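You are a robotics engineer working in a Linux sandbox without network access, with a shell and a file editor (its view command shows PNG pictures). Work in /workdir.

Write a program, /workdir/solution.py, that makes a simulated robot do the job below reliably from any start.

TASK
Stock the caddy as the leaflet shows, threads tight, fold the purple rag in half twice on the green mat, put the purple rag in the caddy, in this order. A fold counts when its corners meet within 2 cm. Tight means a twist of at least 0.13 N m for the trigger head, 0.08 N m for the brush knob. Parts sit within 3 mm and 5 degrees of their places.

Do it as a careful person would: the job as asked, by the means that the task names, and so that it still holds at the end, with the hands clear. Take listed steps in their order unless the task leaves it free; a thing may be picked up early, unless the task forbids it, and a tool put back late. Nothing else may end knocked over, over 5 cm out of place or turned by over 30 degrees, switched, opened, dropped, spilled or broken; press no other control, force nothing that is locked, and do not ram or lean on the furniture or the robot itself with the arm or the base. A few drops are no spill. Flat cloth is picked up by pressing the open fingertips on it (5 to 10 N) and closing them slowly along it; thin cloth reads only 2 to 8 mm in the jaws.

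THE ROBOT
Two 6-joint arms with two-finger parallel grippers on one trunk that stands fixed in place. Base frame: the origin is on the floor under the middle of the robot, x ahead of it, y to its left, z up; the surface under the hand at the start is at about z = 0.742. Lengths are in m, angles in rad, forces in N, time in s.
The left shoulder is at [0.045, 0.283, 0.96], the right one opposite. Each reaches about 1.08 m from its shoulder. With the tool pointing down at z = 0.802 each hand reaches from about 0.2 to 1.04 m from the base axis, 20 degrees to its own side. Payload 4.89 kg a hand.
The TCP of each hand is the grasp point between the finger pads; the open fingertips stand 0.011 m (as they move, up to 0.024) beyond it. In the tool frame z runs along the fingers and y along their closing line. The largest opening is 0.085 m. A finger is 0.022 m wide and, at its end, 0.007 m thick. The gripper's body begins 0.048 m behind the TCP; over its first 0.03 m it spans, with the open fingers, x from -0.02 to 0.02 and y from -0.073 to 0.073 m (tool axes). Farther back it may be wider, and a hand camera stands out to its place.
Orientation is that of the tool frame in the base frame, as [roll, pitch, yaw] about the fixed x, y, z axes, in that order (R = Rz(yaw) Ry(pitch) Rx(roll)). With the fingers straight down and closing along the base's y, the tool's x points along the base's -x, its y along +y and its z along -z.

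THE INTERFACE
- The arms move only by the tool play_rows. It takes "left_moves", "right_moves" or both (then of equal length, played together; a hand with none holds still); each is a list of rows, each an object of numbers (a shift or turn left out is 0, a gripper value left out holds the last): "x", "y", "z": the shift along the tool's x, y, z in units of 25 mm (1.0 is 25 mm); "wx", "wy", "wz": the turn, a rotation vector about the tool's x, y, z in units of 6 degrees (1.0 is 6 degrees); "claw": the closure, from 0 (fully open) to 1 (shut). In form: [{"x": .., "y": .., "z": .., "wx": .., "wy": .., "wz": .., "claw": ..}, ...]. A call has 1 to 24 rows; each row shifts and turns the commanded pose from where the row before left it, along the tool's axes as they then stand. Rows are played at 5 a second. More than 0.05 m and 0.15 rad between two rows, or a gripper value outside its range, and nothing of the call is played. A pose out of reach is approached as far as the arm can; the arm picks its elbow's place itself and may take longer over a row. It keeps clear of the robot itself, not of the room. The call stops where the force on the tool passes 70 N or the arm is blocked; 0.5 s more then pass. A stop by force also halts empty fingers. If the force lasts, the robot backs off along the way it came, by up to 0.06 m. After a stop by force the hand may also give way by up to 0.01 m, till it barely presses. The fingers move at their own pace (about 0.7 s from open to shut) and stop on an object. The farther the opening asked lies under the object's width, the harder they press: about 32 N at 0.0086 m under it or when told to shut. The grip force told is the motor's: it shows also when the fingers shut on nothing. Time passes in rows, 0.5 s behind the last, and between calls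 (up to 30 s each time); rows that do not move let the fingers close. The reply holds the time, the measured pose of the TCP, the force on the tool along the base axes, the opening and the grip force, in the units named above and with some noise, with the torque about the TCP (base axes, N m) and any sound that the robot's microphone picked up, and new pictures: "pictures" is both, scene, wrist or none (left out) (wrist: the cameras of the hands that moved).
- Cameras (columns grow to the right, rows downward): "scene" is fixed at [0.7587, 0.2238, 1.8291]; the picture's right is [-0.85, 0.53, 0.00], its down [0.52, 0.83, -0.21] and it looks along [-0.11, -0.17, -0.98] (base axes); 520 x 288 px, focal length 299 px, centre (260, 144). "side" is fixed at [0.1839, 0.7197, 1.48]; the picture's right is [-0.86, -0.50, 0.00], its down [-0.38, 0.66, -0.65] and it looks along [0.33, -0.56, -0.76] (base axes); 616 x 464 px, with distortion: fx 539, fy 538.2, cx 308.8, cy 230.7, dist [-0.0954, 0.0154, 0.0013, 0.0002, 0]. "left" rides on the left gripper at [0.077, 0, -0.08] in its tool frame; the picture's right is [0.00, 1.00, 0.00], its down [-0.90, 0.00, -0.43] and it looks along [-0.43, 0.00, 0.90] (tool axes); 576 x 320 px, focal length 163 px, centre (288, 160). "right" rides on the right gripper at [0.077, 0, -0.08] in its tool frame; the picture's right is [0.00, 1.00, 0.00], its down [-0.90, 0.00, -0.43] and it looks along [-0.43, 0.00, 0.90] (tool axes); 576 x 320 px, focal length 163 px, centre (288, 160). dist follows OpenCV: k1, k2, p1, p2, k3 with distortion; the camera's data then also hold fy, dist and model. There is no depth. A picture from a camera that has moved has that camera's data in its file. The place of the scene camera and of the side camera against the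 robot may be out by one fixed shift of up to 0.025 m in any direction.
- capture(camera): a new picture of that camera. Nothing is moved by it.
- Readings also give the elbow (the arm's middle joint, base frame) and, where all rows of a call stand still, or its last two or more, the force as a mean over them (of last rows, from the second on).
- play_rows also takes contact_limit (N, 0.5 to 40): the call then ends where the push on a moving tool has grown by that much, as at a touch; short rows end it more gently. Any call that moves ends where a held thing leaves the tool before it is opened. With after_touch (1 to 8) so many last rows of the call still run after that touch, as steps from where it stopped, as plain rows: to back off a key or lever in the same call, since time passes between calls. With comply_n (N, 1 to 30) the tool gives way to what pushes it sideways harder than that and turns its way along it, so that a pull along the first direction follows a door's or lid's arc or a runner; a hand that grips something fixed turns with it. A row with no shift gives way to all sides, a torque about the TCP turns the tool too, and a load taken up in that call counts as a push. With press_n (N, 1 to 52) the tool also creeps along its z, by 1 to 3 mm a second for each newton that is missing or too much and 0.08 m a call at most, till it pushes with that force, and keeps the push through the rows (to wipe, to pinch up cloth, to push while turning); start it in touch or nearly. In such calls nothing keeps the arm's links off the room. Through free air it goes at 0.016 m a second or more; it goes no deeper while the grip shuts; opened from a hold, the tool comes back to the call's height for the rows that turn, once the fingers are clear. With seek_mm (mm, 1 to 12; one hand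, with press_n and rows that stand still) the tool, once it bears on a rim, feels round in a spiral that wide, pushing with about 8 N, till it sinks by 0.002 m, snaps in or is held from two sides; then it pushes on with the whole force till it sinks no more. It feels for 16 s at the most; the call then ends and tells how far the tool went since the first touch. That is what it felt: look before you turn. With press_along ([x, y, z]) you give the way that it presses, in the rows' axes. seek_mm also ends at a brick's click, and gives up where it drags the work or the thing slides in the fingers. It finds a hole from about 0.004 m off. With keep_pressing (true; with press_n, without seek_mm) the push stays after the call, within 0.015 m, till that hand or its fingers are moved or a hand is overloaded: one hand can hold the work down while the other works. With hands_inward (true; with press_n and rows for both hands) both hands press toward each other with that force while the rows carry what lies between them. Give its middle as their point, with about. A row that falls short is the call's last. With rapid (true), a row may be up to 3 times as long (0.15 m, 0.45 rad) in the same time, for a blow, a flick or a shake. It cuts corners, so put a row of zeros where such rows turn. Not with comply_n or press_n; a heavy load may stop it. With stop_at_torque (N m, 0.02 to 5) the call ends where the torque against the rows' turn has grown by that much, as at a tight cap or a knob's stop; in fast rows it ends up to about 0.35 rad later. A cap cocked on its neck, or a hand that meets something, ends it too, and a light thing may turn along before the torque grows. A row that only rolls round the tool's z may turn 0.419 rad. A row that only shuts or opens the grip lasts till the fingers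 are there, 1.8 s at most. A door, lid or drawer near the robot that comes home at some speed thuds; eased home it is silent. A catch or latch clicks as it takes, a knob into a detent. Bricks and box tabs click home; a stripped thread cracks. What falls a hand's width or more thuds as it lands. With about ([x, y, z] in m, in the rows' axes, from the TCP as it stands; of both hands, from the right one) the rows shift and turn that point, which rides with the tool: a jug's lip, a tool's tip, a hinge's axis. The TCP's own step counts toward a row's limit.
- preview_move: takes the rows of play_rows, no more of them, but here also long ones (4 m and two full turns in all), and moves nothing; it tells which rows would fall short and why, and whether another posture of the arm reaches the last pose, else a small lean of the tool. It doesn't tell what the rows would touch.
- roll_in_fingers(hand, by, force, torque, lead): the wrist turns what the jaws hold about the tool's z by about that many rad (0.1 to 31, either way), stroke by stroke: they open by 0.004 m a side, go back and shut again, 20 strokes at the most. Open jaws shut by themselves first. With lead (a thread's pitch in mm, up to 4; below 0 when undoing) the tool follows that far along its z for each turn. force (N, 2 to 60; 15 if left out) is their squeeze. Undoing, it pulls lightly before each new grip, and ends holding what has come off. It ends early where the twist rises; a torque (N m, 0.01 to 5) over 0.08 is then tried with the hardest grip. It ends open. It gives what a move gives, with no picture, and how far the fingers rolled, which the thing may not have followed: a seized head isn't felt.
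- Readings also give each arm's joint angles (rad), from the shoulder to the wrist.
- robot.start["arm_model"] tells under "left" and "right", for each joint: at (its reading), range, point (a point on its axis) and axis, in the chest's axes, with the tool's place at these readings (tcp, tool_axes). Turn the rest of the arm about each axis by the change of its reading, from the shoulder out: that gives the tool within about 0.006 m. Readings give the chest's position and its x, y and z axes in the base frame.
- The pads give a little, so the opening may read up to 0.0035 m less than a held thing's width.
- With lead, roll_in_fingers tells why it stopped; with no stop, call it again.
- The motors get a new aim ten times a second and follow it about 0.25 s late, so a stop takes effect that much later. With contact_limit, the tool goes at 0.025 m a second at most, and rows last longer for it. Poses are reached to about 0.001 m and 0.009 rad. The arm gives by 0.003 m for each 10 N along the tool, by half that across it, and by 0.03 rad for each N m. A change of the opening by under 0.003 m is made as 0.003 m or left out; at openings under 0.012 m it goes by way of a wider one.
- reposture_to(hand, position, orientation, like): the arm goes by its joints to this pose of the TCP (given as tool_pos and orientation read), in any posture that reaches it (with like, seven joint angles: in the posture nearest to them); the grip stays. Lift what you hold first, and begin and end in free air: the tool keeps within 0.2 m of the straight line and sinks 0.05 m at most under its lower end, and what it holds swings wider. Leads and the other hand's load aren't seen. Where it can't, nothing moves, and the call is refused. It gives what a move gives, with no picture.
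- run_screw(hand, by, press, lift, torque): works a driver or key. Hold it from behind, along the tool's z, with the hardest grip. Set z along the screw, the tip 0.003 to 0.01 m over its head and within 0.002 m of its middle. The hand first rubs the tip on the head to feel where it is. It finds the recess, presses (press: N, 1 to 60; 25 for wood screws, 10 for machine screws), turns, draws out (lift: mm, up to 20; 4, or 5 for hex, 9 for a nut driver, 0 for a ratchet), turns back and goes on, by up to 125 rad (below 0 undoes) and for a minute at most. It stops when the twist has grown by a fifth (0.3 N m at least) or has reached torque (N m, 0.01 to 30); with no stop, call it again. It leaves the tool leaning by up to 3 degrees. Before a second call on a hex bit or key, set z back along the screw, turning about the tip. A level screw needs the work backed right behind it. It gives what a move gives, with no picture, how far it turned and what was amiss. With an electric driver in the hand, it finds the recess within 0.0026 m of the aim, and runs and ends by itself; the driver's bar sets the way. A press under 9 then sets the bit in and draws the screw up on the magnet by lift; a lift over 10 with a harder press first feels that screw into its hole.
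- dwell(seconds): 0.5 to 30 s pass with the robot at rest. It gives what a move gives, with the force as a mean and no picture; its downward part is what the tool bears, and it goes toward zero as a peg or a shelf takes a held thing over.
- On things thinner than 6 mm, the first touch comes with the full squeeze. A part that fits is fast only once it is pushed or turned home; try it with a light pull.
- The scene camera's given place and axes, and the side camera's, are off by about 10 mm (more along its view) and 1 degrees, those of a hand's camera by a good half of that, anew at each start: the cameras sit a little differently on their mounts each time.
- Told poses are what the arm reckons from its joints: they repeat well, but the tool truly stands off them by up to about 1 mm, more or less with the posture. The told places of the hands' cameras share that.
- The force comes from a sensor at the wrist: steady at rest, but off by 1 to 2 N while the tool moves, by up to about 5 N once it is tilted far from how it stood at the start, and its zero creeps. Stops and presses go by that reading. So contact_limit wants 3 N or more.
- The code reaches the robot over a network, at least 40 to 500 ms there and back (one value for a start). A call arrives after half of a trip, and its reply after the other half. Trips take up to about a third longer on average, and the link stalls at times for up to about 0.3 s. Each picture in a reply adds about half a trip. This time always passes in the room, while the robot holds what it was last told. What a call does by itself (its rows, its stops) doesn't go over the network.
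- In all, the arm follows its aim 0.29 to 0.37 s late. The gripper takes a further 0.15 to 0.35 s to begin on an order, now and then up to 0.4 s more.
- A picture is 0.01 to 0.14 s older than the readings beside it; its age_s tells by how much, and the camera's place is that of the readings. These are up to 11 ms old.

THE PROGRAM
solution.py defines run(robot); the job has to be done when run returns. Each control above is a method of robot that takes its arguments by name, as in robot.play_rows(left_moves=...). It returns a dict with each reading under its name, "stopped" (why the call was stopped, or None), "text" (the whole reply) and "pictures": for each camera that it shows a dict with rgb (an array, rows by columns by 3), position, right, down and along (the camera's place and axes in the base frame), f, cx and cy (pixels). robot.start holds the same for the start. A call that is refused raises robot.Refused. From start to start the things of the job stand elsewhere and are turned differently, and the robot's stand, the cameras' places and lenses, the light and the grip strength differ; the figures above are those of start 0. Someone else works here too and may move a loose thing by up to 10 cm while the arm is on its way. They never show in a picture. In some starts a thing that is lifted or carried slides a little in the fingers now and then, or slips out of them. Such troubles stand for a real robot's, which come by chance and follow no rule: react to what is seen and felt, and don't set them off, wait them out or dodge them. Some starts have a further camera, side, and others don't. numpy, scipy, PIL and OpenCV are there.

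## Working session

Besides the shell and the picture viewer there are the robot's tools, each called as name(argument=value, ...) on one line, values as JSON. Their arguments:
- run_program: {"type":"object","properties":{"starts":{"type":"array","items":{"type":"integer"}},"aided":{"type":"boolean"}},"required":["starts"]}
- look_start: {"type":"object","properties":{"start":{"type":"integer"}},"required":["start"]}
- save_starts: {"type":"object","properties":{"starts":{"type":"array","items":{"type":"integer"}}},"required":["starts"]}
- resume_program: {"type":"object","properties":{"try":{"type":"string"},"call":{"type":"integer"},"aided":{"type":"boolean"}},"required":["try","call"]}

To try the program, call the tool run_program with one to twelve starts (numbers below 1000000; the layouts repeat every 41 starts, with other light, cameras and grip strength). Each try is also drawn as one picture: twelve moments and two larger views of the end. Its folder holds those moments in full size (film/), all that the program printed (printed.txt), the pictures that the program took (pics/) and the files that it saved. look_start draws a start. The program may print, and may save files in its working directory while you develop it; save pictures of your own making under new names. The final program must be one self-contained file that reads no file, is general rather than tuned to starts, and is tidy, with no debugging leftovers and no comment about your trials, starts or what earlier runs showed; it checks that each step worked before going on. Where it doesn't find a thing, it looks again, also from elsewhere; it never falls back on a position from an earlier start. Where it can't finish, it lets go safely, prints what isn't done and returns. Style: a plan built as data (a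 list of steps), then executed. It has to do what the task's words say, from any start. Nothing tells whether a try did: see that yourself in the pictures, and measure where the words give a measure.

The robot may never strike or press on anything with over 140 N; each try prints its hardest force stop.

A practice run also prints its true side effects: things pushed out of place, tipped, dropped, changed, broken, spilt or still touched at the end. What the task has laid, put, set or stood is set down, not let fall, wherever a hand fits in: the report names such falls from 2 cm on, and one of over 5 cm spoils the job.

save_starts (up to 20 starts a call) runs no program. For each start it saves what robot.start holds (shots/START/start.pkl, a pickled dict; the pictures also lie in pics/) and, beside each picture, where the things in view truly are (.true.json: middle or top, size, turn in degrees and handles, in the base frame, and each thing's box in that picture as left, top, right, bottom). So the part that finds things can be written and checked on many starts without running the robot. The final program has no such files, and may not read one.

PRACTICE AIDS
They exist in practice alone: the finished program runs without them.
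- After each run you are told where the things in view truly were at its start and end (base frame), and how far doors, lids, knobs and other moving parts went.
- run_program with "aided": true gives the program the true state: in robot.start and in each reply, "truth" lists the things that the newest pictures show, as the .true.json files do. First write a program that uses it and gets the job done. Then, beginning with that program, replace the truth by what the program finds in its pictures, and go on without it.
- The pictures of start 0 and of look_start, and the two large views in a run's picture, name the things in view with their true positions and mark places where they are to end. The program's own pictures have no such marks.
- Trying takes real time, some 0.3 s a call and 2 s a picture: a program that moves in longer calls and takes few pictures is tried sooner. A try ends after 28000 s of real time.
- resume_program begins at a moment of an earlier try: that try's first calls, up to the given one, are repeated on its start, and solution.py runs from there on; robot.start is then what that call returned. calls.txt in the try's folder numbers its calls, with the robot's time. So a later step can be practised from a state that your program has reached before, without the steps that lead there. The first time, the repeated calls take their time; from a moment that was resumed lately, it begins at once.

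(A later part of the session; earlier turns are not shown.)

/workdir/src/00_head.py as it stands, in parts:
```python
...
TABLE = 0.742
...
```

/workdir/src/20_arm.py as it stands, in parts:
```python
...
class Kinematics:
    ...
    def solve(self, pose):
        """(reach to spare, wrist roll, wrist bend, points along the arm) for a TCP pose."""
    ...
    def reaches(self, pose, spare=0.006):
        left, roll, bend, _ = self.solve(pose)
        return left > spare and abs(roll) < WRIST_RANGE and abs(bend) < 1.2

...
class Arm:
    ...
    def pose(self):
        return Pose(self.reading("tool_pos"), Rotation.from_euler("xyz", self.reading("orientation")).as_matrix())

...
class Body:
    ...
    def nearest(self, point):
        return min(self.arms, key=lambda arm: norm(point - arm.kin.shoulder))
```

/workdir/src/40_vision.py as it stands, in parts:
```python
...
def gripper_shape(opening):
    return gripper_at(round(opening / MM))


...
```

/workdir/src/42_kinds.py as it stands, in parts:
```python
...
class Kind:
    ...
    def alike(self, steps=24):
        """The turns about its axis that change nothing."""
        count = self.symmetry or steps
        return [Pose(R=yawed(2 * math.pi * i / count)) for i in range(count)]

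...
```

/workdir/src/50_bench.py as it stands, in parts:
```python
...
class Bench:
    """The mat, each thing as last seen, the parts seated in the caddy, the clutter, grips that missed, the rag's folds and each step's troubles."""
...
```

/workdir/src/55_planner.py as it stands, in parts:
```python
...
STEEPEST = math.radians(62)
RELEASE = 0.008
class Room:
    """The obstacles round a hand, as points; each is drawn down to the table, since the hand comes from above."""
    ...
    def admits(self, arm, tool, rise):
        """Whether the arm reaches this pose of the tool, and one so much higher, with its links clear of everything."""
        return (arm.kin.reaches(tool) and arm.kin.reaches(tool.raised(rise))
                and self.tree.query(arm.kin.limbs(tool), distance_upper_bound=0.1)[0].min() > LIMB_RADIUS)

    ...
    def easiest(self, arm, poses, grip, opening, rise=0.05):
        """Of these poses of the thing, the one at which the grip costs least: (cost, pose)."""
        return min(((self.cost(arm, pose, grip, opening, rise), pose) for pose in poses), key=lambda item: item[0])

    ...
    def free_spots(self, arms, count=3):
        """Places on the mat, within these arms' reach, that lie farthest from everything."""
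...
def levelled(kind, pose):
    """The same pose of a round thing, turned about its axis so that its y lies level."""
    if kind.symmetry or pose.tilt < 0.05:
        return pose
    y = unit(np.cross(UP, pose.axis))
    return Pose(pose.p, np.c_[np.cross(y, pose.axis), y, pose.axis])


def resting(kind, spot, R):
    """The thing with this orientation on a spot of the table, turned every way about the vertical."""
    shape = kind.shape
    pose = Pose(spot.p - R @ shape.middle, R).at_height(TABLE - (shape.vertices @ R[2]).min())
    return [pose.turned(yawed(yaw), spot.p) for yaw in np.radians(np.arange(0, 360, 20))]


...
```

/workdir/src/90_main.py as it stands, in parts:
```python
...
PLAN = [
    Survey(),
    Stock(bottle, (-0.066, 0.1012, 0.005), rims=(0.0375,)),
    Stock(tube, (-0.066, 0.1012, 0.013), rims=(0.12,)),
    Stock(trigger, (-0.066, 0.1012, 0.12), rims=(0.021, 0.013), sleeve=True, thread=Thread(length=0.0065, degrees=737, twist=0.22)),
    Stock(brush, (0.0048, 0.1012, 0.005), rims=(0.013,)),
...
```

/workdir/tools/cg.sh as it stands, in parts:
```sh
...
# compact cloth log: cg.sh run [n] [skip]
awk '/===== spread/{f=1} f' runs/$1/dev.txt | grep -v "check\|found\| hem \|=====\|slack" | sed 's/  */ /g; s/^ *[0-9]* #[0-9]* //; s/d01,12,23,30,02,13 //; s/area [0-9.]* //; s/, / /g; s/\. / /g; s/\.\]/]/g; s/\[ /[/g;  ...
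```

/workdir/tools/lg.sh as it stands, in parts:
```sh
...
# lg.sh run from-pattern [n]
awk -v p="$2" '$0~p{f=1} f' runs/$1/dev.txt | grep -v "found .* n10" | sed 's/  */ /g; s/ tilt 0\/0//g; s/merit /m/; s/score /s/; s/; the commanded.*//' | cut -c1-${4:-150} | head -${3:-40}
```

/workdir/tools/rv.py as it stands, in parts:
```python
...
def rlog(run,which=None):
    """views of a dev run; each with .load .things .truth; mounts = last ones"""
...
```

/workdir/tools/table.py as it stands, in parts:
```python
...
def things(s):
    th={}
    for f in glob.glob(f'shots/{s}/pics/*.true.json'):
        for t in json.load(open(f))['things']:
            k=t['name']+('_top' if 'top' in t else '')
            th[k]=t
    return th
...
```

```bash
cd /workdir; cat src/55_planner.py src/50_bench.py
```

```text
# ---------------------------------------------------------------- choosing grips

STEEPEST = math.radians(62)
RELEASE = 0.008


class Room:
    """The obstacles round a hand, as points; each is drawn down to the table, since the hand comes from above."""

    def __init__(self, bench, kind=None):
        points = np.vstack([thing.pose(thing.shape.surface) for thing in bench.others(kind)])
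        points = np.vstack([points - UP * down for down in np.arange(0, 0.2, 0.012)])
        points = points[points[:, 2] > TABLE]
        self.known = points[np.unique(np.rint(points / [0.003, 0.003, 0.008]), axis=0, return_index=True)[1]]
        self.kind, self.clutter, self.mat, self.misses = kind, bench.clutter, bench.mat, bench.misses
        self.tree = cKDTree(np.vstack([self.known, self.clutter]))

    def admits(self, arm, tool, rise):
        """Whether the arm reaches this pose of the tool, and one so much higher, with its links clear of everything."""
        return (arm.kin.reaches(tool) and arm.kin.reaches(tool.raised(rise))
                and self.tree.query(arm.kin.limbs(tool), distance_upper_bound=0.1)[0].min() > LIMB_RADIUS)

    def gaps(self, pose, opening):
        """How far each piece of the hand stays from the known things, and from the clutter."""
        hand = gripper_shape(opening)
        low, high = hand.vertices.min(0) - 0.025, hand.vertices.max(0) + 0.025
        for points in (self.known, self.clutter):
            local = pose.local(points)
            local = local[((local > low) & (local < high)).all(1)]
            yield np.array([solid.gap(local) for solid in hand.solids])

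    def cost(self, arm, pose, grip, opening, rise):
        """How awkward a grip is with the thing at this pose, and the way up from there; infinite if it can't be had."""
        tool = pose @ grip.pose
        slant = math.pi - tool.tilt
        if slant > STEEPEST or tool(gripper_shape(grip.width).vertices)[:, 2].min() < TABLE + 1.5 * MM:
            return math.inf
        if not self.admits(arm, tool, rise):
            return math.inf
        known, clutter = self.gaps(tool, opening)
        if known.min() < MM:
            return math.inf
        cost = (1 / (1 + np.maximum(np.r_[known, clutter], 0) / 0.006) ** 2).sum() - 300 * np.minimum(clutter, 0).sum()
        cost += 2 * sum(norm(miss.p - tool.p) < 0.02 and miss.axis @ tool.axis > 0.98 for miss in self.misses)
        for back in (0.03, 0.06) if slant > 0.3 else ():
            known, clutter = self.gaps(tool.shifted(-back * tool.axis), opening)
            cost += 200 * np.maximum(0.004 - np.r_[known, clutter], 0).max()
        # Near the end of its reach the arm can't rise straight.
        for lift in (0.07, 0.1, 0.13, 0.16, 0.19):
            above = arm.kin.pulled_in(tool.raised(lift))
            drawn = (above.p - tool.p) * [1, 1, 0]
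            if norm(drawn) > 0.002:
                points = pose.raised(lift).shifted(drawn).local(self.known)
                if min(*next(self.gaps(above, opening)), *(solid.gap(points) for solid in self.kind.shape.solids)) < 0.003:
                    return math.inf
                cost += 10 * norm(drawn)
        return cost + 1.5 * slant ** 2 + 0.02 * arm.kin.solve(tool)[1] ** 2

    def easiest(self, arm, poses, grip, opening, rise=0.05):
        """Of these poses of the thing, the one at which the grip costs least: (cost, pose)."""
        return min(((self.cost(arm, pose, grip, opening, rise), pose) for pose in poses), key=lambda item: item[0])

    def clear_arc(self, arm, pose, grip, way):
        """How far the hand can turn the thing at this pose, clockwise (way 1) or back (way -1)."""
        for angle in np.arange(0.1, 6, 0.1):
            tool = pose.turned(yawed(-way * angle), pose.p) @ grip.pose
            if not self.admits(arm, tool, 0.0) or min(map(min, self.gaps(tool, grip.width + RELEASE + 0.002))) < 0.004:
                break
        return angle - 0.1

    def free_spots(self, arms, count=3):
        """Places on the mat, within these arms' reach, that lie farthest from everything."""
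        spots = self.mat(plan_grid(np.arange(-0.12, 0.15, 0.02), np.arange(-0.38, 0.39, 0.02), 0.0)).reshape(-1, 3)
        spots = np.array([spot for spot in spots if all(arm.kin.solve(Pose(spot + UP * 0.2, fingers_down()))[0] > 0.02 for arm in arms)])
        free = cKDTree(self.tree.data[:, :2]).query(spots[:, :2])[0]
        chosen = []
        for spot in spots[np.argsort(-free)]:
            if all(norm(spot - other) > 0.06 for other in chosen):
                chosen.append(spot)
        return [Pose(spot).at_height(TABLE) for spot in chosen[:count]]


@dataclass
class Carry:
    """A way to move a thing: by which arm and grip, from which pose to which, and whether that is its seat."""
    cost: float
    arm: Arm
    grip: Grip
    start: Pose
    end: Pose
    home: bool


def levelled(kind, pose):
    """The same pose of a round thing, turned about its axis so that its y lies level."""
    if kind.symmetry or pose.tilt < 0.05:
        return pose
    y = unit(np.cross(UP, pose.axis))
    return Pose(pose.p, np.c_[np.cross(y, pose.axis), y, pose.axis])


def resting(kind, spot, R):
    """The thing with this orientation on a spot of the table, turned every way about the vertical."""
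    shape = kind.shape
    pose = Pose(spot.p - R @ shape.middle, R).at_height(TABLE - (shape.vertices @ R[2]).min())
    return [pose.turned(yawed(yaw), spot.p) for yaw in np.radians(np.arange(0, 360, 20))]


def choose_carry(bench, seat):
    """The best way to take a part to its seat or, failing that, to a place and pose from which it can get there."""
    kind, room = seat.kind, Room(bench, seat.kind)
    starts = [levelled(kind, bench.things[kind].pose) @ twist for twist in kind.alike()]
    picks = []
    for arm, grip in itertools.product(bench.body.arms, kind.grips):
        cost, start = room.easiest(arm, starts, grip, grip.opening)
        picks += [(cost + 0.3 * grip.rank, arm, grip, start)] if cost < math.inf else []
    picks.sort(key=lambda pick: pick[0])
    home = bench.things[caddy].pose @ seat.place

    def seated(arm, grip, start):
        if seat.thread and (grip.rank or grip.pose.axis[2] > (-0.999 if kind.symmetry else -0.85)):
            return []
        return starts if seat.is_lodged(bench) else [home @ twist for twist in seat.twists()]

    @functools.cache
    def spots(arm):
        return room.free_spots({arm, bench.body.nearest(home.p)})

    def standing(arm, grip, start):
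        return [pose for spot in spots(arm) for pose in resting(kind, spot, np.eye(3))] if kind is not tube else []

    def lying(arm, grip, start):
        up = min((sign * np.cross(UP, grip.pose.R[:, 1]) for sign in (-1, 1)), key=lambda up: up @ grip.pose.axis)
        R = start.R if abs(start.axis[2]) < 0.3 else np.array([UP, np.cross(up, UP), up])
        poses = [pose for spot in spots(arm) for pose in resting(kind, spot, R)]
        return [pose for pose in poses if can_stand_up(*np.r_[pose.p, turn_vector(pose.R)].round(4))]

    @functools.cache
    def can_stand_up(*place):
        """Whether a hand has an easy grip on the part, lying so, by which it can also hold it upright."""
        poses = [levelled(kind, Pose(place[:3], turn(place[3:]))) @ twist for twist in kind.alike(2)]
        return any(room.easiest(arm, poses, grip, grip.opening)[0] < 3.5
                   for grip in kind.grips if math.pi - grip.pose.tilt < STEEPEST for arm in bench.body.arms)

    for ends in (seated,) if seat.is_lodged(bench) else (seated, standing, lying):
        best = None
        for cost, arm, grip, start in picks:
            if best and cost > best.cost or cost > picks[0][0] + 3:
                break
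            poses = ends(arm, grip, start)
            if poses:
                more, end = room.easiest(arm, poses, grip, grip.width + RELEASE, seat.entry + 0.02 if ends is seated else 0.05)
                if ends is seated and seat.thread and more < math.inf:
                    stroke = sum(room.clear_arc(arm, end, grip, way) for way in (1, -1))
                    more += 4 / stroke if stroke > (math.pi if kind.symmetry else 0.6) else math.inf
                if cost + more < (best.cost if best else math.inf):
                    best = Carry(cost + more, arm, grip, start, end, ends is seated)
        if best:
            return best
    raise Trouble(f"no hand can get at the {kind.name}")


# ---------------------------------------------------------------- what is known of the bench

# Where the left and the right hand look from: x and y from the middle of the mat, and the camera's bearing.
SURVEY = (((-0.08, 0.14, 0), (-0.08, -0.42, 0)), ((0.14, 0.16, 100), (0.14, -0.42, -100)), ((0.17, 0.46, 155), (0.12, -0.12, -155)),
          ((0.02, 0.52, -120), (0.02, -0.1, 120)), ((-0.12, 0.45, -30), (-0.12, -0.15, 30)))
IN_PLACE = (0.002, 0.002, 0.002, 0.02, 0.02, 0.02)
IN_SEAT = (0.003, 0.003, 0.003, 0.05, 0.05, 0.1)


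class Bench:
    """The mat, each thing as last seen, the parts seated in the caddy, the clutter, grips that missed, the rag's folds and each step's troubles."""

    def __init__(self, body):
        self.body, self.things, self.seated, self.misses, self.folds = body, {}, {}, [], []
        self.mat = self.clutter = self.rag = None
        self.troubles = Counter()

    def others(self, kind=None):
        return [thing for other, thing in self.things.items() if other is not kind]

    def note(self, kind, sighting):
        """Keep a sighting; doubtful ones in the same space are dropped, and the seated parts go with the caddy."""
        for other in PARTS:
            rival = self.things.get(other)
            if rival and not kind.flat and rival.merit < min(SURE, sighting.merit):
                if (kind.shape.depth(sighting.pose.local(rival.pose(other.shape.skin))) < -0.002).mean() > 0.03:
                    del self.things[other]
        self.things[kind] = sighting
        for part, place in self.seated.items():
            self.things[part] = Sighting(part.shape, self.things[caddy].pose @ place)

    def tour(self, lift=0.0):
        """Pictures of the whole bench, by both hands, from all round."""
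        views = []
        for stops in SURVEY:
            goals = {}
            for arm, (x, y, facing) in zip(self.body.arms, stops):
                pose = arm.kin.pulled_in(Pose(self.mat([x, y, 0.32 + lift]), fingers_down(math.radians(facing))), 0.015)
                goals[arm] = pose if arm.kin.reaches(pose) else arm.kin.upright(pose.p, arm.kin.solve(pose)[1] * 0.9)
            self.body.travel(goals)
            views += [arm.look() for arm in self.body.arms]
        return views

    def calibrate(self):
        """Find the mat and the caddy, and with them how the cameras sit on the hands; then find all else."""
        arms, pictures = self.body.arms, self.body.robot.start["pictures"]
        first = [View(pictures[arm.side], arm) for arm in arms] + [View(pictures["scene"])]
        self.mat = locate_flat(first, green_mat, range(-20, 21, 4))
        views = self.tour()
        mat = Sighting(MAT, self.mat)
        fit(views, [mat], (12, 8, 5), by_colour=True, arms=arms)
        box = self.recognise(views, caddy)
        fit(views, [mat, box], (6, 4), by_colour=True, arms=arms)
        box = best_fit(views, caddy, [box.pose])
        fit(views, [mat, box], arms=arms)
        self.mat = mat.pose
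        self.take_stock(views)
        if self.things[caddy].merit < LIKELY:
            raise Trouble("the caddy is not to be seen")
        fit(views, [mat, *(thing for thing in self.things.values() if thing.merit > SURE)], (2, 1.5, 1.5), arms=arms)
        self.clutter = clutter(views, self.mat, self.others())
        self.rag = rag_outline(self, views, LAYER)

    def recognise(self, views, kind):
        """The best fit of a thing to these views, wherever it is."""
        hints = [self.things[kind].pose] if kind in self.things else []
        if kind.flat:
            return best_fit(views, kind, [*hints, locate_flat(views, kind, range(0, 180, 4))], self.others(kind))
        if kind is tube and rack in self.things:
            hints.append(self.things[rack].pose @ TUBE_HOLDER)
        best = search(views, kind, self.mat, self.others(kind), hints)
        if kind.ends_alike and hints and kind.gap(best.pose @ end_for_end(kind.shape), hints[0]) < 0.02:
            best.pose = best.pose @ end_for_end(kind.shape)
        return best

    def take_stock(self, views):
        """Find all loose things that these views don't show where they were."""
        for kind in (caddy, rack, *PARTS):
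            if kind not in self.seated:
                found = refine(views, kind, self.things[kind].pose, self.others(kind)) if kind in self.things else None
                if not found or found.merit < SURE:
                    found = self.recognise(views, kind)
                if found.merit > LIKELY or kind is caddy:
                    self.note(kind, found)
                else:
                    self.things.pop(kind, None)

    def handiest(self, point):
        """The arm that is over this point already, else the one whose shoulder is nearer to it."""
        over = [arm for arm in self.body.arms if norm((arm.pose.p - point)[:2]) < 0.08]
        return over[0] if over else self.body.nearest(point)

    def look_round(self, arm, point):
        """Three pictures from round a point, with the hand above everything."""
        self.body.park(self.body.other(arm))
        views, first = [], math.copysign(2.0, arm.roll)
        for roll in (first, 0.0, -first):
            over = arm.aloft(arm.kin.upright(point, roll))
            arm.travel(arm.kin.upright(over([0.02, 0, 0]), roll))
            views.append(arm.look().without_load())
        return views

    def examine(self, kind):
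        """Find a thing afresh from close by; if it isn't there, look over the whole bench for it."""
        for attempt in range(4):
            if kind in self.things:
                point = self.things[kind].middle
                found = self.recognise(self.look_round(self.handiest(point), point), kind)
                if found.merit > SURE - 0.04 * attempt:
                    self.note(kind, found)
                    if norm(found.middle - point) < 0.06:
                        return found
                    continue
            self.take_stock(self.tour(-0.025 * (attempt % 3)))
        raise Trouble(f"the {kind.name} is not to be found")

    def shows(self, view, kind):
        """Whether this one picture bears out the pose of a part."""
        known = self.things[kind].pose
        here = refine([view], kind, known, self.others(kind), (2, 1.5), IN_PLACE)
        return here.score > 0.48 and kind.gap(here.pose, known) < 0.005

    def caddy_moved(self, view):
        """Whether this picture shows the caddy elsewhere than it was; if so, that is noted."""
        known = self.things[caddy].pose
        here = refine([view], caddy, known, self.others(caddy), (2, 1.5))
        found = max(here, self.recognise([view], caddy), key=lambda sighting: sighting.score - 0.05 * (sighting is not here))
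        moved = found.merit > LIKELY and caddy.gap(found.pose, known) > 0.004
        if moved:
            self.note(caddy, found)
        return moved

    def see_caddy(self, point):
        """Find the caddy afresh in pictures from round a point of it; gives the pictures."""
        views = self.look_round(self.handiest(point), point)
        box = self.recognise(views, caddy)
        if box.merit > LIKELY:
            self.note(caddy, box)
        return views

    def is_seated(self, kind, place):
        """Look at the caddy from close by, and tell whether this part sits at its place in it."""
        views = self.see_caddy(self.things[caddy].pose(place.p))
        wanted = self.things[caddy].pose @ place
        found = refine(views, kind, wanted, self.others(kind), play=IN_SEAT)
        self.things[kind] = found
        return found.merit > LIKELY and kind.gap(found.pose, wanted) < 0.005


class Survey:
    """The first step: find the mat and all that stands on and round it."""

    def __str__(self):
        return "look over the bench"

    def do(self, bench):
        bench.calibrate()

    def recover(self, bench):
        for arm in bench.body.arms:
            arm.mount = Pose()
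        bench.things.clear()
```

```bash
cd /workdir; for s in 292 298; do echo == $s; awk '/===== screw on the trigger/{f=1} /===== put in the brush/{f=0} f' runs/030_start$s/dev.txt | grep -v "found .* n10" | sed 's/  */ /g; s/ tilt 0\/0//g; s/merit /m/; s/score /s/; s/; the commanded.*//' | cut -c1-150 | head -42; done; grep -n -A14 "^trigger" src/42_kinds.py; sed -n 1,60p src/42_kinds.py
```

```text
== 292
 194 #72 v25 ===== screw on the trigger head
 207 #78 v28 found trigger head n3 m0.59 [0.737 0.301 0.783] tilt 0 err [ 0.4 1.5 -0.5]
 207 #78 v28 carry left cost 2.37 rank 0 slant 0>0 home True [0.756 0.302 0.75 ] [0.789 0.111 0.862]
 221 #81 v29 check trigger head n1 m0.62 s0.63/126 gap 1.6 [-0.9 0.9 0.1] err [-0.5 2.4 -0.3]
 224 #83 v29 take [-0.4 0.1 -0.2] 0.018 0.018000000000000002
 228 #84 v29 STOPPED stopped in row 12 (left hand): the held thing left the tool
 228 #84 v29 SOUND heard: thud
 228 #84 v29 TROUBLE the trigger head slipped from the left hand
 228 #84 v29 ===== screw on the trigger head
 278 #107 v42 found trigger head n3 m0.60 [0.763 0.18 0.767] tilt 90 err [-0.8 1.7 0.8] tilt 90/92
 278 #107 v42 TROUBLE no hand can get at the trigger head
 278 #107 v42 ===== screw on the trigger head
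 326 #130 v55 found trigger head n3 m0.62 [0.764 0.18 0.766] tilt 91 err [-0.5 1.9 0.1] tilt 91/92
 326 #130 v55 TROUBLE no hand can get at the trigger head
 326 #130 v55 ===== screw on the trigger head
 374 #153 v68 found trigger head n3 m0.60 [0.763 0.18 0.766] tilt 90 err [-0.8 1.8 0.2] tilt 90/92
 374 #153 v68 TROUBLE no hand can get at the trigger head
== 298
 194 #66 v25 ===== screw on the trigger head
 209 #72 v28 found trigger head n3 m0.74 [0.957 0.298 0.756] tilt 100 err [-2. 1.2 1. ] tilt 100/100
 209 #72 v28 carry left cost 2.06 rank 1 slant 4>4 home False [0.945 0.334 0.762] [0.648 0.04 0.763]
 224 #75 v29 check trigger head n1 m0.54 s0.62/110 gap 1.2 [-0.2 0.6 0.6] err [-2.2 1.8 1.5] tilt 100/100
 229 #77 v29 take [ 0.2 0.3 -0.4] 0.034 0.0338
 237 #79 v29 set down at 4.1
 255 #87 v32 found trigger head n3 m0.68 [0.679 0.023 0.758] tilt 99 err [-1.6 0.3 0.6] tilt 99/100
 255 #87 v32 carry right cost 2.00 rank 1 slant 5>5 home False [0.647 0.042 0.763] [ 0.548 -0.202 0.763]
 281 #92 v33 check trigger head n1 m0.49 s0.54/107 gap 0.8 [ 0.5 -0.5 0.1] err [-1.1 -0.2 0.7] tilt 99/100
 287 #94 v33 take [ 0.5 -0.2 0.2] 0.034 0.0338
 294 #96 v33 set down at 0.9
 312 #104 v36 found trigger head n3 m0.70 [ 0.582 -0.22 0.758] tilt 100 err [-0.1 -2. 0.8] tilt 100/100
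 312 #104 v36 carry right cost 1.97 rank 1 slant 4>4 home False [ 0.548 -0.203 0.764] [ 0.547 -0.203 0.763]
 331 #107 v37 check trigger head n1 m0.54 s0.66/108 gap 0.9 [ 0.5 -0.1 -0.6] err [ 0.4 -2.1 0.3] tilt 100/100
 335 #109 v37 take [ 0. 0.9 -0.1] 0.034 0.0338
 341 #111 v37 set down at 0.9
 359 #119 v40 found trigger head n3 m0.71 [ 0.581 -0.22 0.758] tilt 99 err [-0.2 -1.9 0.8] tilt 99/100
 359 #119 v40 carry right cost 1.97 rank 1 slant 5>5 home False [ 0.546 -0.205 0.763] [0.643 0.023 0.763]
 377 #122 v41 check trigger head n1 m0.53 s0.64/108 gap 1.0 [ 0.8 0.2 -0.3] err [ 0.6 -1.8 0.5] tilt 100/100
 382 #124 v41 take [ 0.6 0.4 -0.3] 0.034 0.0338
 389 #126 v41 set down at 0.1
 408 #134 v44 found trigger head n3 m0.71 [0.68 0.02 0.758] tilt 100 err [ 0.8 -1.8 1.2] tilt 100/100
 408 #134 v44 carry right cost 1.97 rank 1 slant 4>4 home False [0.642 0.021 0.764] [ 0.545 -0.206 0.763]
 428 #137 v45 check trigger head n1 m0.54 s0.65/107 gap 0.8 [ 0.4 0.3 -0.1] err [ 1.3 -1.5 1.1] tilt 100/100
 432 #139 v45 take [ 0.2 0.5 -0. ] 0.034 0.0338
 440 #141 v45 set down at 1.9
 458 #149 v48 found trigger head n3 m0.71 [ 0.58 -0.22 0.758] tilt 100 err [ 0.5 -1.7 0.6] tilt 100/100
 458 #149 v48 TROUBLE the trigger head doesn't come within reach of its place
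 458 #149 v48 ===== screw on the trigger head
 510 #172 v61 found trigger head n3 m0.72 [ 0.579 -0.22 0.757] tilt 99 err [ 0.3 -1.7 0.2] tilt 99/100
 510 #172 v61 carry right cost 1.97 rank 1 slant 5>5 home False [ 0.544 -0.207 0.763] [ 0.545 -0.208 0.763]
 530 #175 v62 check trigger head n1 m0.53 s0.64/109 gap 0.9 [ 0.7 -0.1 0. ] err [ 1.1 -1.9 0.2] tilt 100/100
 535 #177 v62 take [ 0.1 -1. 0. ] 0.034 0.0338
 541 #179 v62 set down at -0.1
 559 #187 v65 found trigger head n3 m0.71 [ 0.583 -0.219 0.757] tilt 100 err [ 0.7 -1.2 0.3] tilt 100/100
 559 #187 v65 carry right cost 1.97 rank 1 slant 4>4 home False [ 0.547 -0.208 0.763] [ 0.545 -0.209 0.763]
 576 #190 v66 check trigger head n1 m0.55 s0.68/106 gap 0.9 [ 0.9 -0.1 -0.2] err [ 1.6 -1.3 0.2] tilt 100/100
 581 #192 v66 take [ 0.3 -0.6 0.5] 0.034 0.0338
 587 #194 v66 set down at 0.1
 606 #202 v69 found trigger head n3 m0.70 [ 0.581 -0.221 0.758] tilt 100 err [ 0.2 -1.8 1.2] tilt 100/100
 606 #202 v69 TROUBLE no hand can get at the trigger head
 606 #202 v69 ===== screw on the trigger head
105:trigger = Kind("trigger head", TRIGGER, ("green", "white"), 1,
106-               (Hold(55, 18, 8, facings=(0, 180)), Hold(16, 33.8, 6, 4, range(0, 360, 10))))
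107-brush = Kind("brush", BRUSH, ("wood",), 2, (Hold(20, 69, 0, 8), Hold(17, 69, -8, 8), Hold(24, 35.2, 6, facings=(90,))),
108-             (end_for_end(BRUSH),))
109-knob = Kind("brush knob", KNOB, ("red",), 0, (Hold(17, 27.7, 7, 8), Hold(12.6, 27.7, 5, 8)), ends_alike=True, closed_end=True)
110-handle = Kind("roller handle", HANDLE, ("orange",), 0, (Hold(136, 23.6, 11), Hold(108, 23.6, 11), Hold(20, 20.8, 10)), (end_for_end(HANDLE),))
111-roll = Kind("lint roll", ROLL, ("white", "amber", "wood"), 0, (Hold(62, 39.1, 12), Hold(38, 39.1, 10)), ends_alike=True, squeeze=0.005)
112-cover = Kind("roll cover", COVER, ("amber",), 0, (Hold(62, 46.1, 12), Hold(38, 46.1, 10)), ends_alike=True, closed_end=True, squeeze=0.0045)
113-PARTS = (bottle, handle, cover, brush, knob, tube, trigger, roll)
114-
# ---------------------------------------------------------------- kinds of things

def likeness_table():
    """How far a pixel of one colour (column) speaks for a surface of another (row)."""
    table = np.eye(len(COLOURS))
    for surface, pixel, worth in (("grey", "grey", 0.5), ("green", "mat", 0.3), ("amber", "wood", 0.4), ("wood", "amber", 0.5),
                                  ("orange", "amber", 0.4), ("grey", "amber", 0.4), ("grey", "beige", 0.2)):
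        table[COLOURS.index(surface), COLOURS.index(pixel)] = worth
    return table


LIKENESS = likeness_table()


def end_for_end(shape):
    return Pose(UP * shape.height, turn([math.pi, 0, 0]))


def half_turn(shape):
    return Pose(2 * shape.middle * [1, 1, 0], yawed(math.pi))


@dataclass
class Hold:
    """Where the pads may close on a thing, in mm: the height on its axis and its width there.

    The fingertips pass the axis by beyond, and leave a gap on each side on the way in.
    Facings are turns about the axis, in degrees; at 0 the jaws close along the thing's y.
    """
    height: float
    width: float
    beyond: float
    gap: float = 10
    facings: tuple = (0,)


@dataclass(eq=False)
class Grip:
    """A pose of the tool in a thing's frame, with the thing's width there and the opening for the way in."""
    pose: Pose
    width: float
    opening: float
    rank: int


@dataclass(eq=False)
class Kind:
    """A thing of the job: its shape, the colours that give it away, and how it may be held.

    Symmetry counts the turns about its axis that leave it alike (0: round). Twins are poses that are
    easily taken for its own. A flat thing always lies as it should. Holds are listed best first.
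    Its ends may look alike even though one of them is closed. The jaws are told to close by squeeze under its width.
    """
    name: str
    shape: Shape
    telling: tuple
    symmetry: int = 0
    holds: tuple = ()
    twins: tuple = ()
    flat: bool = False
```

```bash
cd /workdir; sed -n 60,105p src/42_kinds.py; cat src/35_models.py; cat tools/t22.py; for s in 312 307 309; do echo == $s; awk '/===== screw on the trigger/{f=1} /===== put in the brush/{f=0} f' runs/030_start$s/dev.txt | grep -v "found .* n10\|check\|stroke\|firm" | sed 's/  */ /g; s/ tilt 0\/0//g; s/merit /m/; s/score /s/; s/; the commanded.*//' | cut -c1-130 | head -24; done
```

```text
    flat: bool = False
    ends_alike: bool = False
    closed_end: bool = False
    squeeze: float = FULL_OPENING

    def __post_init__(self):
        shape, random = self.shape, np.random.default_rng(0)
        bare = shape.depth(shape.skin + 0.5 * MM * shape.skin_normals) > 0
        each = 60 // len(shape.solids)
        self.probes = np.concatenate([random.permutation(np.flatnonzero(bare & (shape.skin_owner == i)))[:each]
                                      for i in range(len(shape.solids))])
        looks = np.array([colour_table(*solid.colours) for solid in shape.solids])[shape.skin_owner[self.probes]]
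        self.looks = np.clip(looks @ LIKENESS, 0, 1)

    def grips(self):
        """All the grips that its holds allow, with the fingers slanting to its axis by steps of 15 degrees."""
        grips = []
        for rank, hold in enumerate(self.holds):
            width, opening = hold.width * MM, min(FULL_OPENING, (hold.width + 2 * hold.gap) * MM)
            for facing, slant in itertools.product(np.radians(hold.facings), np.radians(np.arange(-150, 151, 15))):
                R = yawed(facing) @ turn([0, slant, 0]) @ fingers_down()
                pose = Pose(UP * hold.height * MM + R[:, 2] * (hold.beyond * MM - finger_reach(width)), R)
                points = np.vstack([pose.local(self.shape.surface) + UP * back for back in (0, 0.015, 0.03)])
                if gripper_shape(opening).depth(points).min() > MM:
                    grips.append(Grip(pose, width, opening, rank))
        return grips

    def alike(self, steps=24):
        """The turns about its axis that change nothing."""
        count = self.symmetry or steps
        return [Pose(R=yawed(2 * math.pi * i / count)) for i in range(count)]

    def gap(self, a, b):
        """About how far its parts lie apart between two poses."""
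        ends = np.array([[0, 0, 0], [0, 0, self.shape.height]])
        spin = abs(wrap((a.inverse() @ b).yaw, 2 * math.pi / self.symmetry)) if self.symmetry else 0
        return max(np.linalg.norm(a(ends) - b(ends), axis=1).max(), spin * self.shape.radius / 2)


green_mat = Kind("green mat", MAT, ("mat",), 2, flat=True)
caddy = Kind("caddy", CADDY, ("blue",), 1, twins=(half_turn(CADDY),), flat=True)
rack = Kind("rack", RACK, ("wood",), 1, twins=(half_turn(RACK),), flat=True)
bottle = Kind("bottle", BOTTLE, ("green",), 4, (Hold(78, 48.4, 12), Hold(40, 48.4, 12)))
tube = Kind("dip tube", TUBE, ("white",), 0, (Hold(124.5, 24.8, 3),), (end_for_end(TUBE),))
trigger = Kind("trigger head", TRIGGER, ("green", "white"), 1,
# ---------------------------------------------------------------- the things of the job (sizes in mm)

MAT = Shape(block(400, 900, -2, 0, colours=("mat",), spacing=12))
BLUE = {"colours": ("blue",), "spacing": 4}
CADDY = Shape(
    block(194.3, 200.3, 0, 5, (0, -42), **BLUE), block(200.5, 85, 0, 5, (0, 103), **BLUE),
    *(block(3.6, 207.5, 0, 28, (x, -42), **BLUE) for x in (-98.95, 98.95)),
    *(block(201.5, 3.6, 0, 28, (0, y), **BLUE) for y in (-143.95, 59.95)),
    block(57.7, 57.7, 5, 42.5, (-66, 101.2), wall=3.6, **BLUE), block(44, 78, 5, 18, (4.8, 101.2), wall=3.4, **BLUE),
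    rod(30.2, 5, 48, (70, 101.2), bore=22.1, **BLUE))


GREEN, ORANGE, WOOD = ({"colours": (name,)} for name in ("green", "orange", "wood"))
GREY = {"colours": ("white", "grey")}
BOTTLE = Shape(
    Solid(rounded_square(48.4, 9, 0), rounded_square(48.4, 9, 91), ring(14, 114, 16), creases=False, **GREEN),
    rod(25.6, 114, 128, bore=18.8, **GREEN))
TUBE = Shape(rod(6.4, 0, 120, **GREY), rod(24.8, 120, 128, **GREY))
BRUSH = Shape(block(34.5, 68.5, 0, 17, colours=("dark", "wood")), block(35.2, 69, 17, 33.2, creases=False, **WOOD),
              rod(5, 33.2, 46, **GREY))
KNOB = Shape(rod(27.7, 0, 25.2, colours=("red",)))
HANDLE = Shape(rod(20.8, 0, 76, **ORANGE), rod(40.3, 76, 80, **ORANGE), rod(23.6, 80, 150.5, **ORANGE))
ROLL = Shape(rod(39.1, 0.3, 75.9, **GREY), rod(26.8, -0.3, 76.5, colours=("amber", "wood")))
COVER = Shape(rod(46.1, 0, 76.3, colours=("amber", "orange")))
RACK = Shape(block(280, 48, 0, 8, spacing=6, **WOOD), rod(21, 8, 63, (-100, 0), **WOOD), rod(21, 8, 16, **WOOD),
             rod(32, 8, 40, (110, 0), bore=22, **WOOD))
TUBE_HOLDER = Pose([-0.1, 0, 0.008])
TRIGGER = Shape(
    rod(33.8, 0, 25, **GREY), rod(20.1, 25, 47.5, **GREY),
    slab([(15.3, 47), (-12, 46), (-45.3, 51), (-45.3, 62.8), (-20, 65.5), (15.3, 63)], 16.8, creases=False, **GREY),
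    slab([(-45.3, 51), (-55, 51), (-55, 61.3), (-45.3, 61.3)], 11.2, creases=False, **GREEN),
    slab([(-34.5, 47), (-26, 47), (-37.8, 13.3), (-41.4, 14.3)], 10.2, creases=False, **GREEN))


exec(open('tools/rv.py').read().split("if __name__")[0])
def one(a):
    run,i=a.split(':'); d=pickle.load(open(f'runs/{run}/log.pkl','rb')); i=int(i)%len(d['items']); b,V=rlog(run,[i]); bench=Bench(b); v=V[i]; bench.mat=v.mat; bench.things=v.things; bench.clutter=b.clutter; out=[a]
    for step in PLAN[1:9]:
        t0=time.time(); line=step.kind.name.split()[-1]
        if step.kind in bench.things and not step.is_lodged(bench):
          for i in range(4):
            try: c=choose_carry(bench,step)
            except Trouble as e: line+=' FAIL'; break
            T0,T1=c.start@c.grip.pose,c.end@c.grip.pose
            line+=' %s%.1f r%d %d>%d'%(c.arm.side[0].upper(),c.cost,c.grip.rank,round(180-math.degrees(T0.tilt)),round(180-math.degrees(T1.tilt)))
            if c.home and step.thread: r=Room(bench,step.kind); line+=' arc%.1f'%sum(r.clear_arc(c.arm,c.end,c.grip,w) for w in (1,-1))
            bench.things[step.kind]=Sighting(step.kind.shape,c.end)
            if c.home: break
          out.append(line+' (%.0fs)'%(time.time()-t0))
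        bench.seated[step.kind]=step.place; bench.note(caddy,bench.things[caddy])
    return ' | '.join(out)
from multiprocessing import Pool
for l in Pool(2).map(one,sys.argv[1:],1): print(l)
== 312
 186 #65 v25 ===== screw on the trigger head
 200 #71 v28 found trigger head n3 m0.66 [0.671 0.461 0.757] tilt 90 err [-1.9 -1.4 2.3] tilt 90/88
 200 #71 v28 carry left cost 2.20 rank 1 slant 2>2 home False [0.634 0.463 0.762] [0.563 0.003 0.761]
 224 #76 v29 take [ 0.5 -0.6 -0.2] 0.0336 0.0338
 233 #79 v29 set down at 4.1
 250 #87 v32 found trigger head n3 m0.70 [ 0.583 -0.03 0.759] tilt 100 err [-2. -0.7 2. ] tilt 100/100
 250 #87 v32 carry left cost 1.97 rank 1 slant 5>5 home False [0.565 0.003 0.764] [0.561 0.003 0.763]
 273 #92 v33 take [-0.4 -0. 0.5] 0.0339 0.0338
 279 #94 v33 set down at 0.9
 297 #102 v36 found trigger head n3 m0.70 [ 0.58 -0.03 0.759] tilt 100 err [-2.1 -0.3 2. ] tilt 100/100
 297 #102 v36 TROUBLE no hand can get at the trigger head
 297 #102 v36 ===== screw on the trigger head
 347 #125 v49 found trigger head n3 m0.70 [ 0.581 -0.03 0.758] tilt 101 err [-1.2 0.1 0.7] tilt 101/100
 347 #125 v49 carry left cost 1.96 rank 1 slant 3>3 home False [0.562 0.003 0.764] [0.561 0.002 0.763]
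 376 #131 v50 take [ 0.2 -0.1 -1.1] 0.0339 0.0338
 382 #133 v50 set down at 0.4
 400 #141 v53 found trigger head n3 m0.69 [ 0.579 -0.03 0.759] tilt 101 err [-2.6 -0.1 1.7] tilt 101/100
 400 #141 v53 carry left cost 1.96 rank 1 slant 4>4 home False [0.56 0.002 0.765] [0.561 0.002 0.764]
 425 #146 v54 take [ 0. -0.4 -0.1] 0.0339 0.0338
 430 #148 v54 set down at 1.1
 448 #156 v57 found trigger head n3 m0.70 [ 0.58 -0.03 0.759] tilt 101 err [-2.6 -1.2 2. ] tilt 101/100
 448 #156 v57 carry left cost 1.97 rank 1 slant 4>4 home False [0.561 0.002 0.765] [0.56 0.002 0.764]
 475 #161 v58 take [-0.6 0.1 -0.1] 0.0339 0.0338
 480 #163 v58 set down at 0.7
== 307
 191 #71 v25 ===== screw on the trigger head
 205 #77 v28 found trigger head n3 m0.63 [0.626 0.515 0.754] tilt 94 err [ 1.1 -1.4 -1.5] tilt 94/98
 205 #77 v28 carry left cost 2.29 rank 1 slant 5>5 home False [0.612 0.48 0.758] [ 0.519 -0.065 0.761]
 223 #82 v29 take [-0.4 -0.7 -0.4] 0.0336 0.0338
 234 #85 v29 set down at -0.9
 251 #93 v32 found trigger head n3 m0.65 [ 0.532 -0.104 0.757] tilt 100 err [ 0.4 -2. -0.2] tilt 100/100
 251 #93 v32 carry left cost 1.97 rank 1 slant 4>4 home False [ 0.519 -0.069 0.762] [ 0.517 -0.066 0.763]
 270 #98 v33 take [-0. -0.3 0.4] 0.0339 0.0338
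 276 #100 v33 set down at -1.2
 294 #108 v36 found trigger head n3 m0.66 [ 0.53 -0.102 0.757] tilt 100 err [ 0.5 -1.6 -0.2] tilt 100/100
 294 #108 v36 carry left cost 1.97 rank 1 slant 4>4 home False [ 0.516 -0.067 0.762] [ 0.516 -0.066 0.763]
 312 #113 v37 take [ 0.1 -0.3 0.1] 0.0339 0.0338
 318 #115 v37 set down at -0.6
 335 #123 v40 found trigger head n3 m0.67 [ 0.531 -0.101 0.757] tilt 100 err [ 0.5 -2.1 -0.2] tilt 100/100
 335 #123 v40 TROUBLE no hand can get at the trigger head
 335 #123 v40 ===== screw on the trigger head
 384 #146 v53 found trigger head n3 m0.66 [ 0.529 -0.099 0.758] tilt 100 err [-0.9 -0.4 1.3] tilt 100/100
 384 #146 v53 carry right cost 4.77 rank 1 slant 41>59 home False [ 0.514 -0.065 0.764] [ 0.527 -0.082 0.742]
 405 #152 v54 take [ 0.1 -0.6 -0. ] 0.0333 0.0338
 415 #155 v54 set down at -1.9
 432 #163 v57 found trigger head n3 m0.59 [ 0.531 -0.099 0.775] tilt 0 err [-0.7 0.1 -0.2]
 432 #163 v57 carry left cost 2.43 rank 0 slant 0>0 home True [ 0.527 -0.08 0.742] [0.785 0.291 0.862]
 451 #169 v58 take [-0. 0. -0.2] 0.018 0.018000000000000002
 460 #172 v59 in hand err [0.2 0.1 0.4] tilt 0/1
== 309
 178 #69 v25 ===== screw on the trigger head
 191 #75 v28 found trigger head n3 m0.63 [0.729 0.564 0.757] tilt 97 err [0.4 0.3 1.5] tilt 97/98
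 191 #75 v28 carry left cost 2.19 rank 1 slant 7>7 home False [0.71 0.532 0.762] [ 0.512 -0.076 0.762]
 209 #80 v29 take [ 0. -0.1 -0.5] 0.0341 0.0338
 219 #83 v29 set down at 0.8
 235 #91 v32 found trigger head n3 m0.67 [ 0.529 -0.108 0.759] tilt 100 err [-1. 0.1 1.8] tilt 100/100
 235 #91 v32 TROUBLE no hand can get at the trigger head
 235 #91 v32 ===== screw on the trigger head
 283 #114 v45 found trigger head n3 m0.66 [ 0.528 -0.109 0.758] tilt 99 err [-1.6 -1.3 1. ] tilt 99/100
 283 #114 v45 carry right cost 5.26 rank 1 slant 40>59 home False [ 0.509 -0.077 0.763] [ 0.547 -0.223 0.742]
 303 #120 v46 take [-0.1 -0.1 0.3] 0.0332 0.0338
 312 #123 v46 set down at -0.4
 327 #131 v49 found trigger head n3 m0.57 [ 0.53 -0.229 0.775] tilt 0 err [-1.1 -0.3 -0.4]
 327 #131 v49 carry left cost 2.44 rank 0 slant 0>0 home True [ 0.547 -0.222 0.742] [0.799 0.323 0.862]
 356 #142 v53 found trigger head n3 m0.61 [ 0.53 -0.227 0.775] tilt 0 err [-0.7 1.8 -0.1]
 369 #146 v53 take [-0.2 0.3 0.6] 0.018 0.018000000000000002
 376 #149 v54 in hand err [ 0.2 0.2 -0.4] tilt 0/1
 376 #149 v54 found caddy n1 m0.50 [0.679 0.305 0.766] tilt 0 err [-1.6 1.9] yaw 0.2
 382 #151 v54 peck left -1.4 at [0.9 2. ]
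 382 #151 v54 arc 1.1 4.6000000000000005
 473 #191 v57 found caddy n3 m0.57 [0.681 0.304 0.766] tilt 0 err [-0.3 1.1] yaw 0.1
```

```bash
cd /workdir; export OMP_NUM_THREADS=1 OPENBLAS_NUM_THREADS=1; python tools/rv.py 2 all 030_start292:40,41 2>&1 | tail -3; cat > tools/t46.py <<'E'
exec(open('tools/rv.py').read().split("if __name__")[0])
run,i=sys.argv[1].split(':'); i=int(i); b,V=rlog(run,[i]); bench=Bench(b); v=V[i]; bench.mat=v.mat; bench.things=v.things; bench.clutter=b.clutter
step=PLAN[int(sys.argv[2])]; kind=step.kind; room=Room(bench,kind)
print(bench.things[kind].middle,math.degrees(bench.things[kind].pose.tilt),len(kind.grips))
starts=[levelled(kind,bench.things[kind].pose)@t for t in kind.alike()]
home=bench.things[caddy].pose@step.place
for arm in b.arms:
    spots=room.free_spots({arm,b.nearest(home.p)}); print(arm.side,[s.p[:2].round(2) for s in spots])
    for g in kind.grips:
        c,s=room.easiest(arm,starts,g,g.opening)
        up=math.pi-g.pose.tilt<STEEPEST
        T=s@g.pose
        if up and math.pi-T.tilt<STEEPEST:
            e=room.easiest(arm,[p for sp in spots for p in resting(kind,sp,np.eye(3))],g,g.width+RELEASE)[0]
            print('  r%d pick %.1f slant %d cam %.2f | stand %.1f slant %d cam %.2f'%(g.rank,c,180-math.degrees(T.tilt),T.R[2,0],e,180-math.degrees(g.pose.tilt),g.pose.R[2,0]),arm.kin.reaches(T),room.admits(arm,T,0.05),'low %.1f'%((T(gripper_shape(g.width).vertices)[:,2].min()-TABLE)*1000),'roll %.1f bend %.1f'%arm.kin.solve(T)[1:3])
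E
python tools/t46.py 030_start312:37 3 | head -60; sed -n 60,113p src/30_shapes.py
```

```text
[ 0.5799 -0.0303  0.759 ] 100.96641801023783 504
left [array([ 0.58, -0.03]), array([0.58, 0.03]), array([0.58, 0.09])]
  r1 pick inf slant 59 cam -0.51 | stand 2.5 slant 59 cam 0.87 True False low -6.7 roll 2.5 bend -0.5
  r1 pick inf slant 53 cam -0.57 | stand 2.5 slant 59 cam 0.87 True True low -4.7 roll 2.7 bend -0.4
  r1 pick inf slant 60 cam -0.76 | stand 1.8 slant 45 cam 0.71 True False low -22.6 roll 2.8 bend -0.2
  r1 pick inf slant 47 cam -0.61 | stand 2.5 slant 59 cam 0.87 True True low -2.1 roll 2.8 bend -0.3
  r1 pick inf slant 43 cam -0.64 | stand 2.5 slant 59 cam 0.87 False False low 1.2 roll 2.9 bend -0.2
  r1 pick inf slant 59 cam 0.51 | stand inf slant 59 cam -0.87 True False low -6.7 roll -0.6 bend -0.5
  r1 pick inf slant 53 cam 0.57 | stand inf slant 59 cam -0.87 True True low -4.7 roll -0.5 bend -0.4
  r1 pick inf slant 47 cam 0.61 | stand inf slant 59 cam -0.87 True True low -2.1 roll -0.3 bend -0.3
  r1 pick inf slant 60 cam 0.76 | stand 1.7 slant 45 cam -0.71 True False low -2.7 roll -0.4 bend -0.2
  r1 pick inf slant 43 cam 0.64 | stand inf slant 59 cam -0.87 True True low 1.2 roll -0.2 bend -0.2
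right [array([ 0.58, -0.03]), array([0.58, 0.03]), array([0.58, 0.09])]
  r1 pick inf slant 59 cam -0.51 | stand 2.5 slant 59 cam 0.87 True False low -6.7 roll -2.1 bend -0.1
  r1 pick inf slant 53 cam -0.57 | stand 2.5 slant 59 cam 0.87 True True low -4.7 roll -2.2 bend -0.2
  r1 pick inf slant 60 cam -0.76 | stand 1.8 slant 45 cam 0.71 True True low -22.6 roll -2.4 bend -0.4
  r1 pick inf slant 47 cam -0.61 | stand 2.5 slant 59 cam 0.87 True True low -2.1 roll -2.3 bend -0.3
  r1 pick inf slant 43 cam -0.64 | stand 2.5 slant 59 cam 0.87 True True low 1.2 roll -2.4 bend -0.4
  r1 pick inf slant 59 cam 0.51 | stand inf slant 59 cam -0.87 True False low -6.7 roll 1.0 bend -0.1
  r1 pick inf slant 53 cam 0.57 | stand inf slant 59 cam -0.87 True True low -4.7 roll 0.9 bend -0.2
  r1 pick inf slant 47 cam 0.61 | stand inf slant 59 cam -0.87 True True low -2.1 roll 0.9 bend -0.3
  r1 pick inf slant 60 cam 0.76 | stand 1.7 slant 45 cam -0.71 True True low -2.7 roll 0.8 bend -0.4
  r1 pick inf slant 43 cam 0.64 | stand inf slant 59 cam -0.87 True True low 1.2 roll 0.8 bend -0.4
        rate = (points - eye) @ self.planes[:, :3].T
        t = -at_eye / np.where(abs(rate) < 1e-12, 1e-12, rate)
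        enter = np.where(rate <= -1e-12, t, 0).max(1)
        leave = np.where(rate > -1e-12, t, 1).min(1)
        return enter < np.minimum(leave, 1)


def rod(diameter, bottom, top, centre=(0, 0), bore=0, **options):
    mouth = ring(bore / 2, top, centre=centre) if bore else None
    return Solid(ring(diameter / 2, bottom, centre=centre), ring(diameter / 2, top, centre=centre), mouth=mouth, **options)


def block(width, length, bottom, top, centre=(0, 0), wall=0, **options):
    mouth = oblong(width - 2 * wall, length - 2 * wall, top, centre) if wall else None
    return Solid(oblong(width, length, bottom, centre), oblong(width, length, top, centre), mouth=mouth, **options)


def slab(profile, thickness, **options):
    """An outline in x and z, drawn out along y."""
    x, z = np.array(profile, float).T
    return Solid(*[np.c_[x, np.full(len(x), y), z] for y in (-thickness / 2, thickness / 2)], **options)


class Shape:
    """A thing made of solids, with its origin under its axis."""

    def __init__(self, *solids):
        self.solids = solids
        self.points, self.along, self.face_a, self.face_b, self.sharp = [
            np.concatenate(column) for column in zip(*[solid.samples for solid in solids])]
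        self.vertices = np.vstack([solid.vertices for solid in solids])
        self.skin = np.vstack([solid.skin for solid in solids])
        self.skin_normals = np.vstack([solid.skin_normals for solid in solids])
        self.skin_owner = np.concatenate([np.full(len(solid.skin), i) for i, solid in enumerate(solids)])
        self.surface = np.vstack([self.skin, self.points[::max(1, len(self.points) // 700)]])
        self.height = self.vertices[:, 2].max()
        self.middle = (self.vertices.min(0) + self.vertices.max(0)) / 2
        self.radius = np.linalg.norm(self.vertices - self.middle, axis=1).max()

    def hides(self, eye, points):
        return np.any([solid.hides(eye, points) for solid in self.solids], axis=0)

    def depth(self, points):
        return np.min([solid.depth(points) for solid in self.solids], axis=0)

    def edges_from(self, eye):
        """The edge samples that show from this place, and which of them lie on an outline."""
        sight = eye - self.points
        a, b = (sight * self.face_a).sum(1) > 0, (sight * self.face_b).sum(1) > 0
        shown = np.flatnonzero((a != b) | (a & b & self.sharp))
        shown = shown[~self.hides(eye, self.points[shown])]
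        return shown, (a != b)[shown]
```

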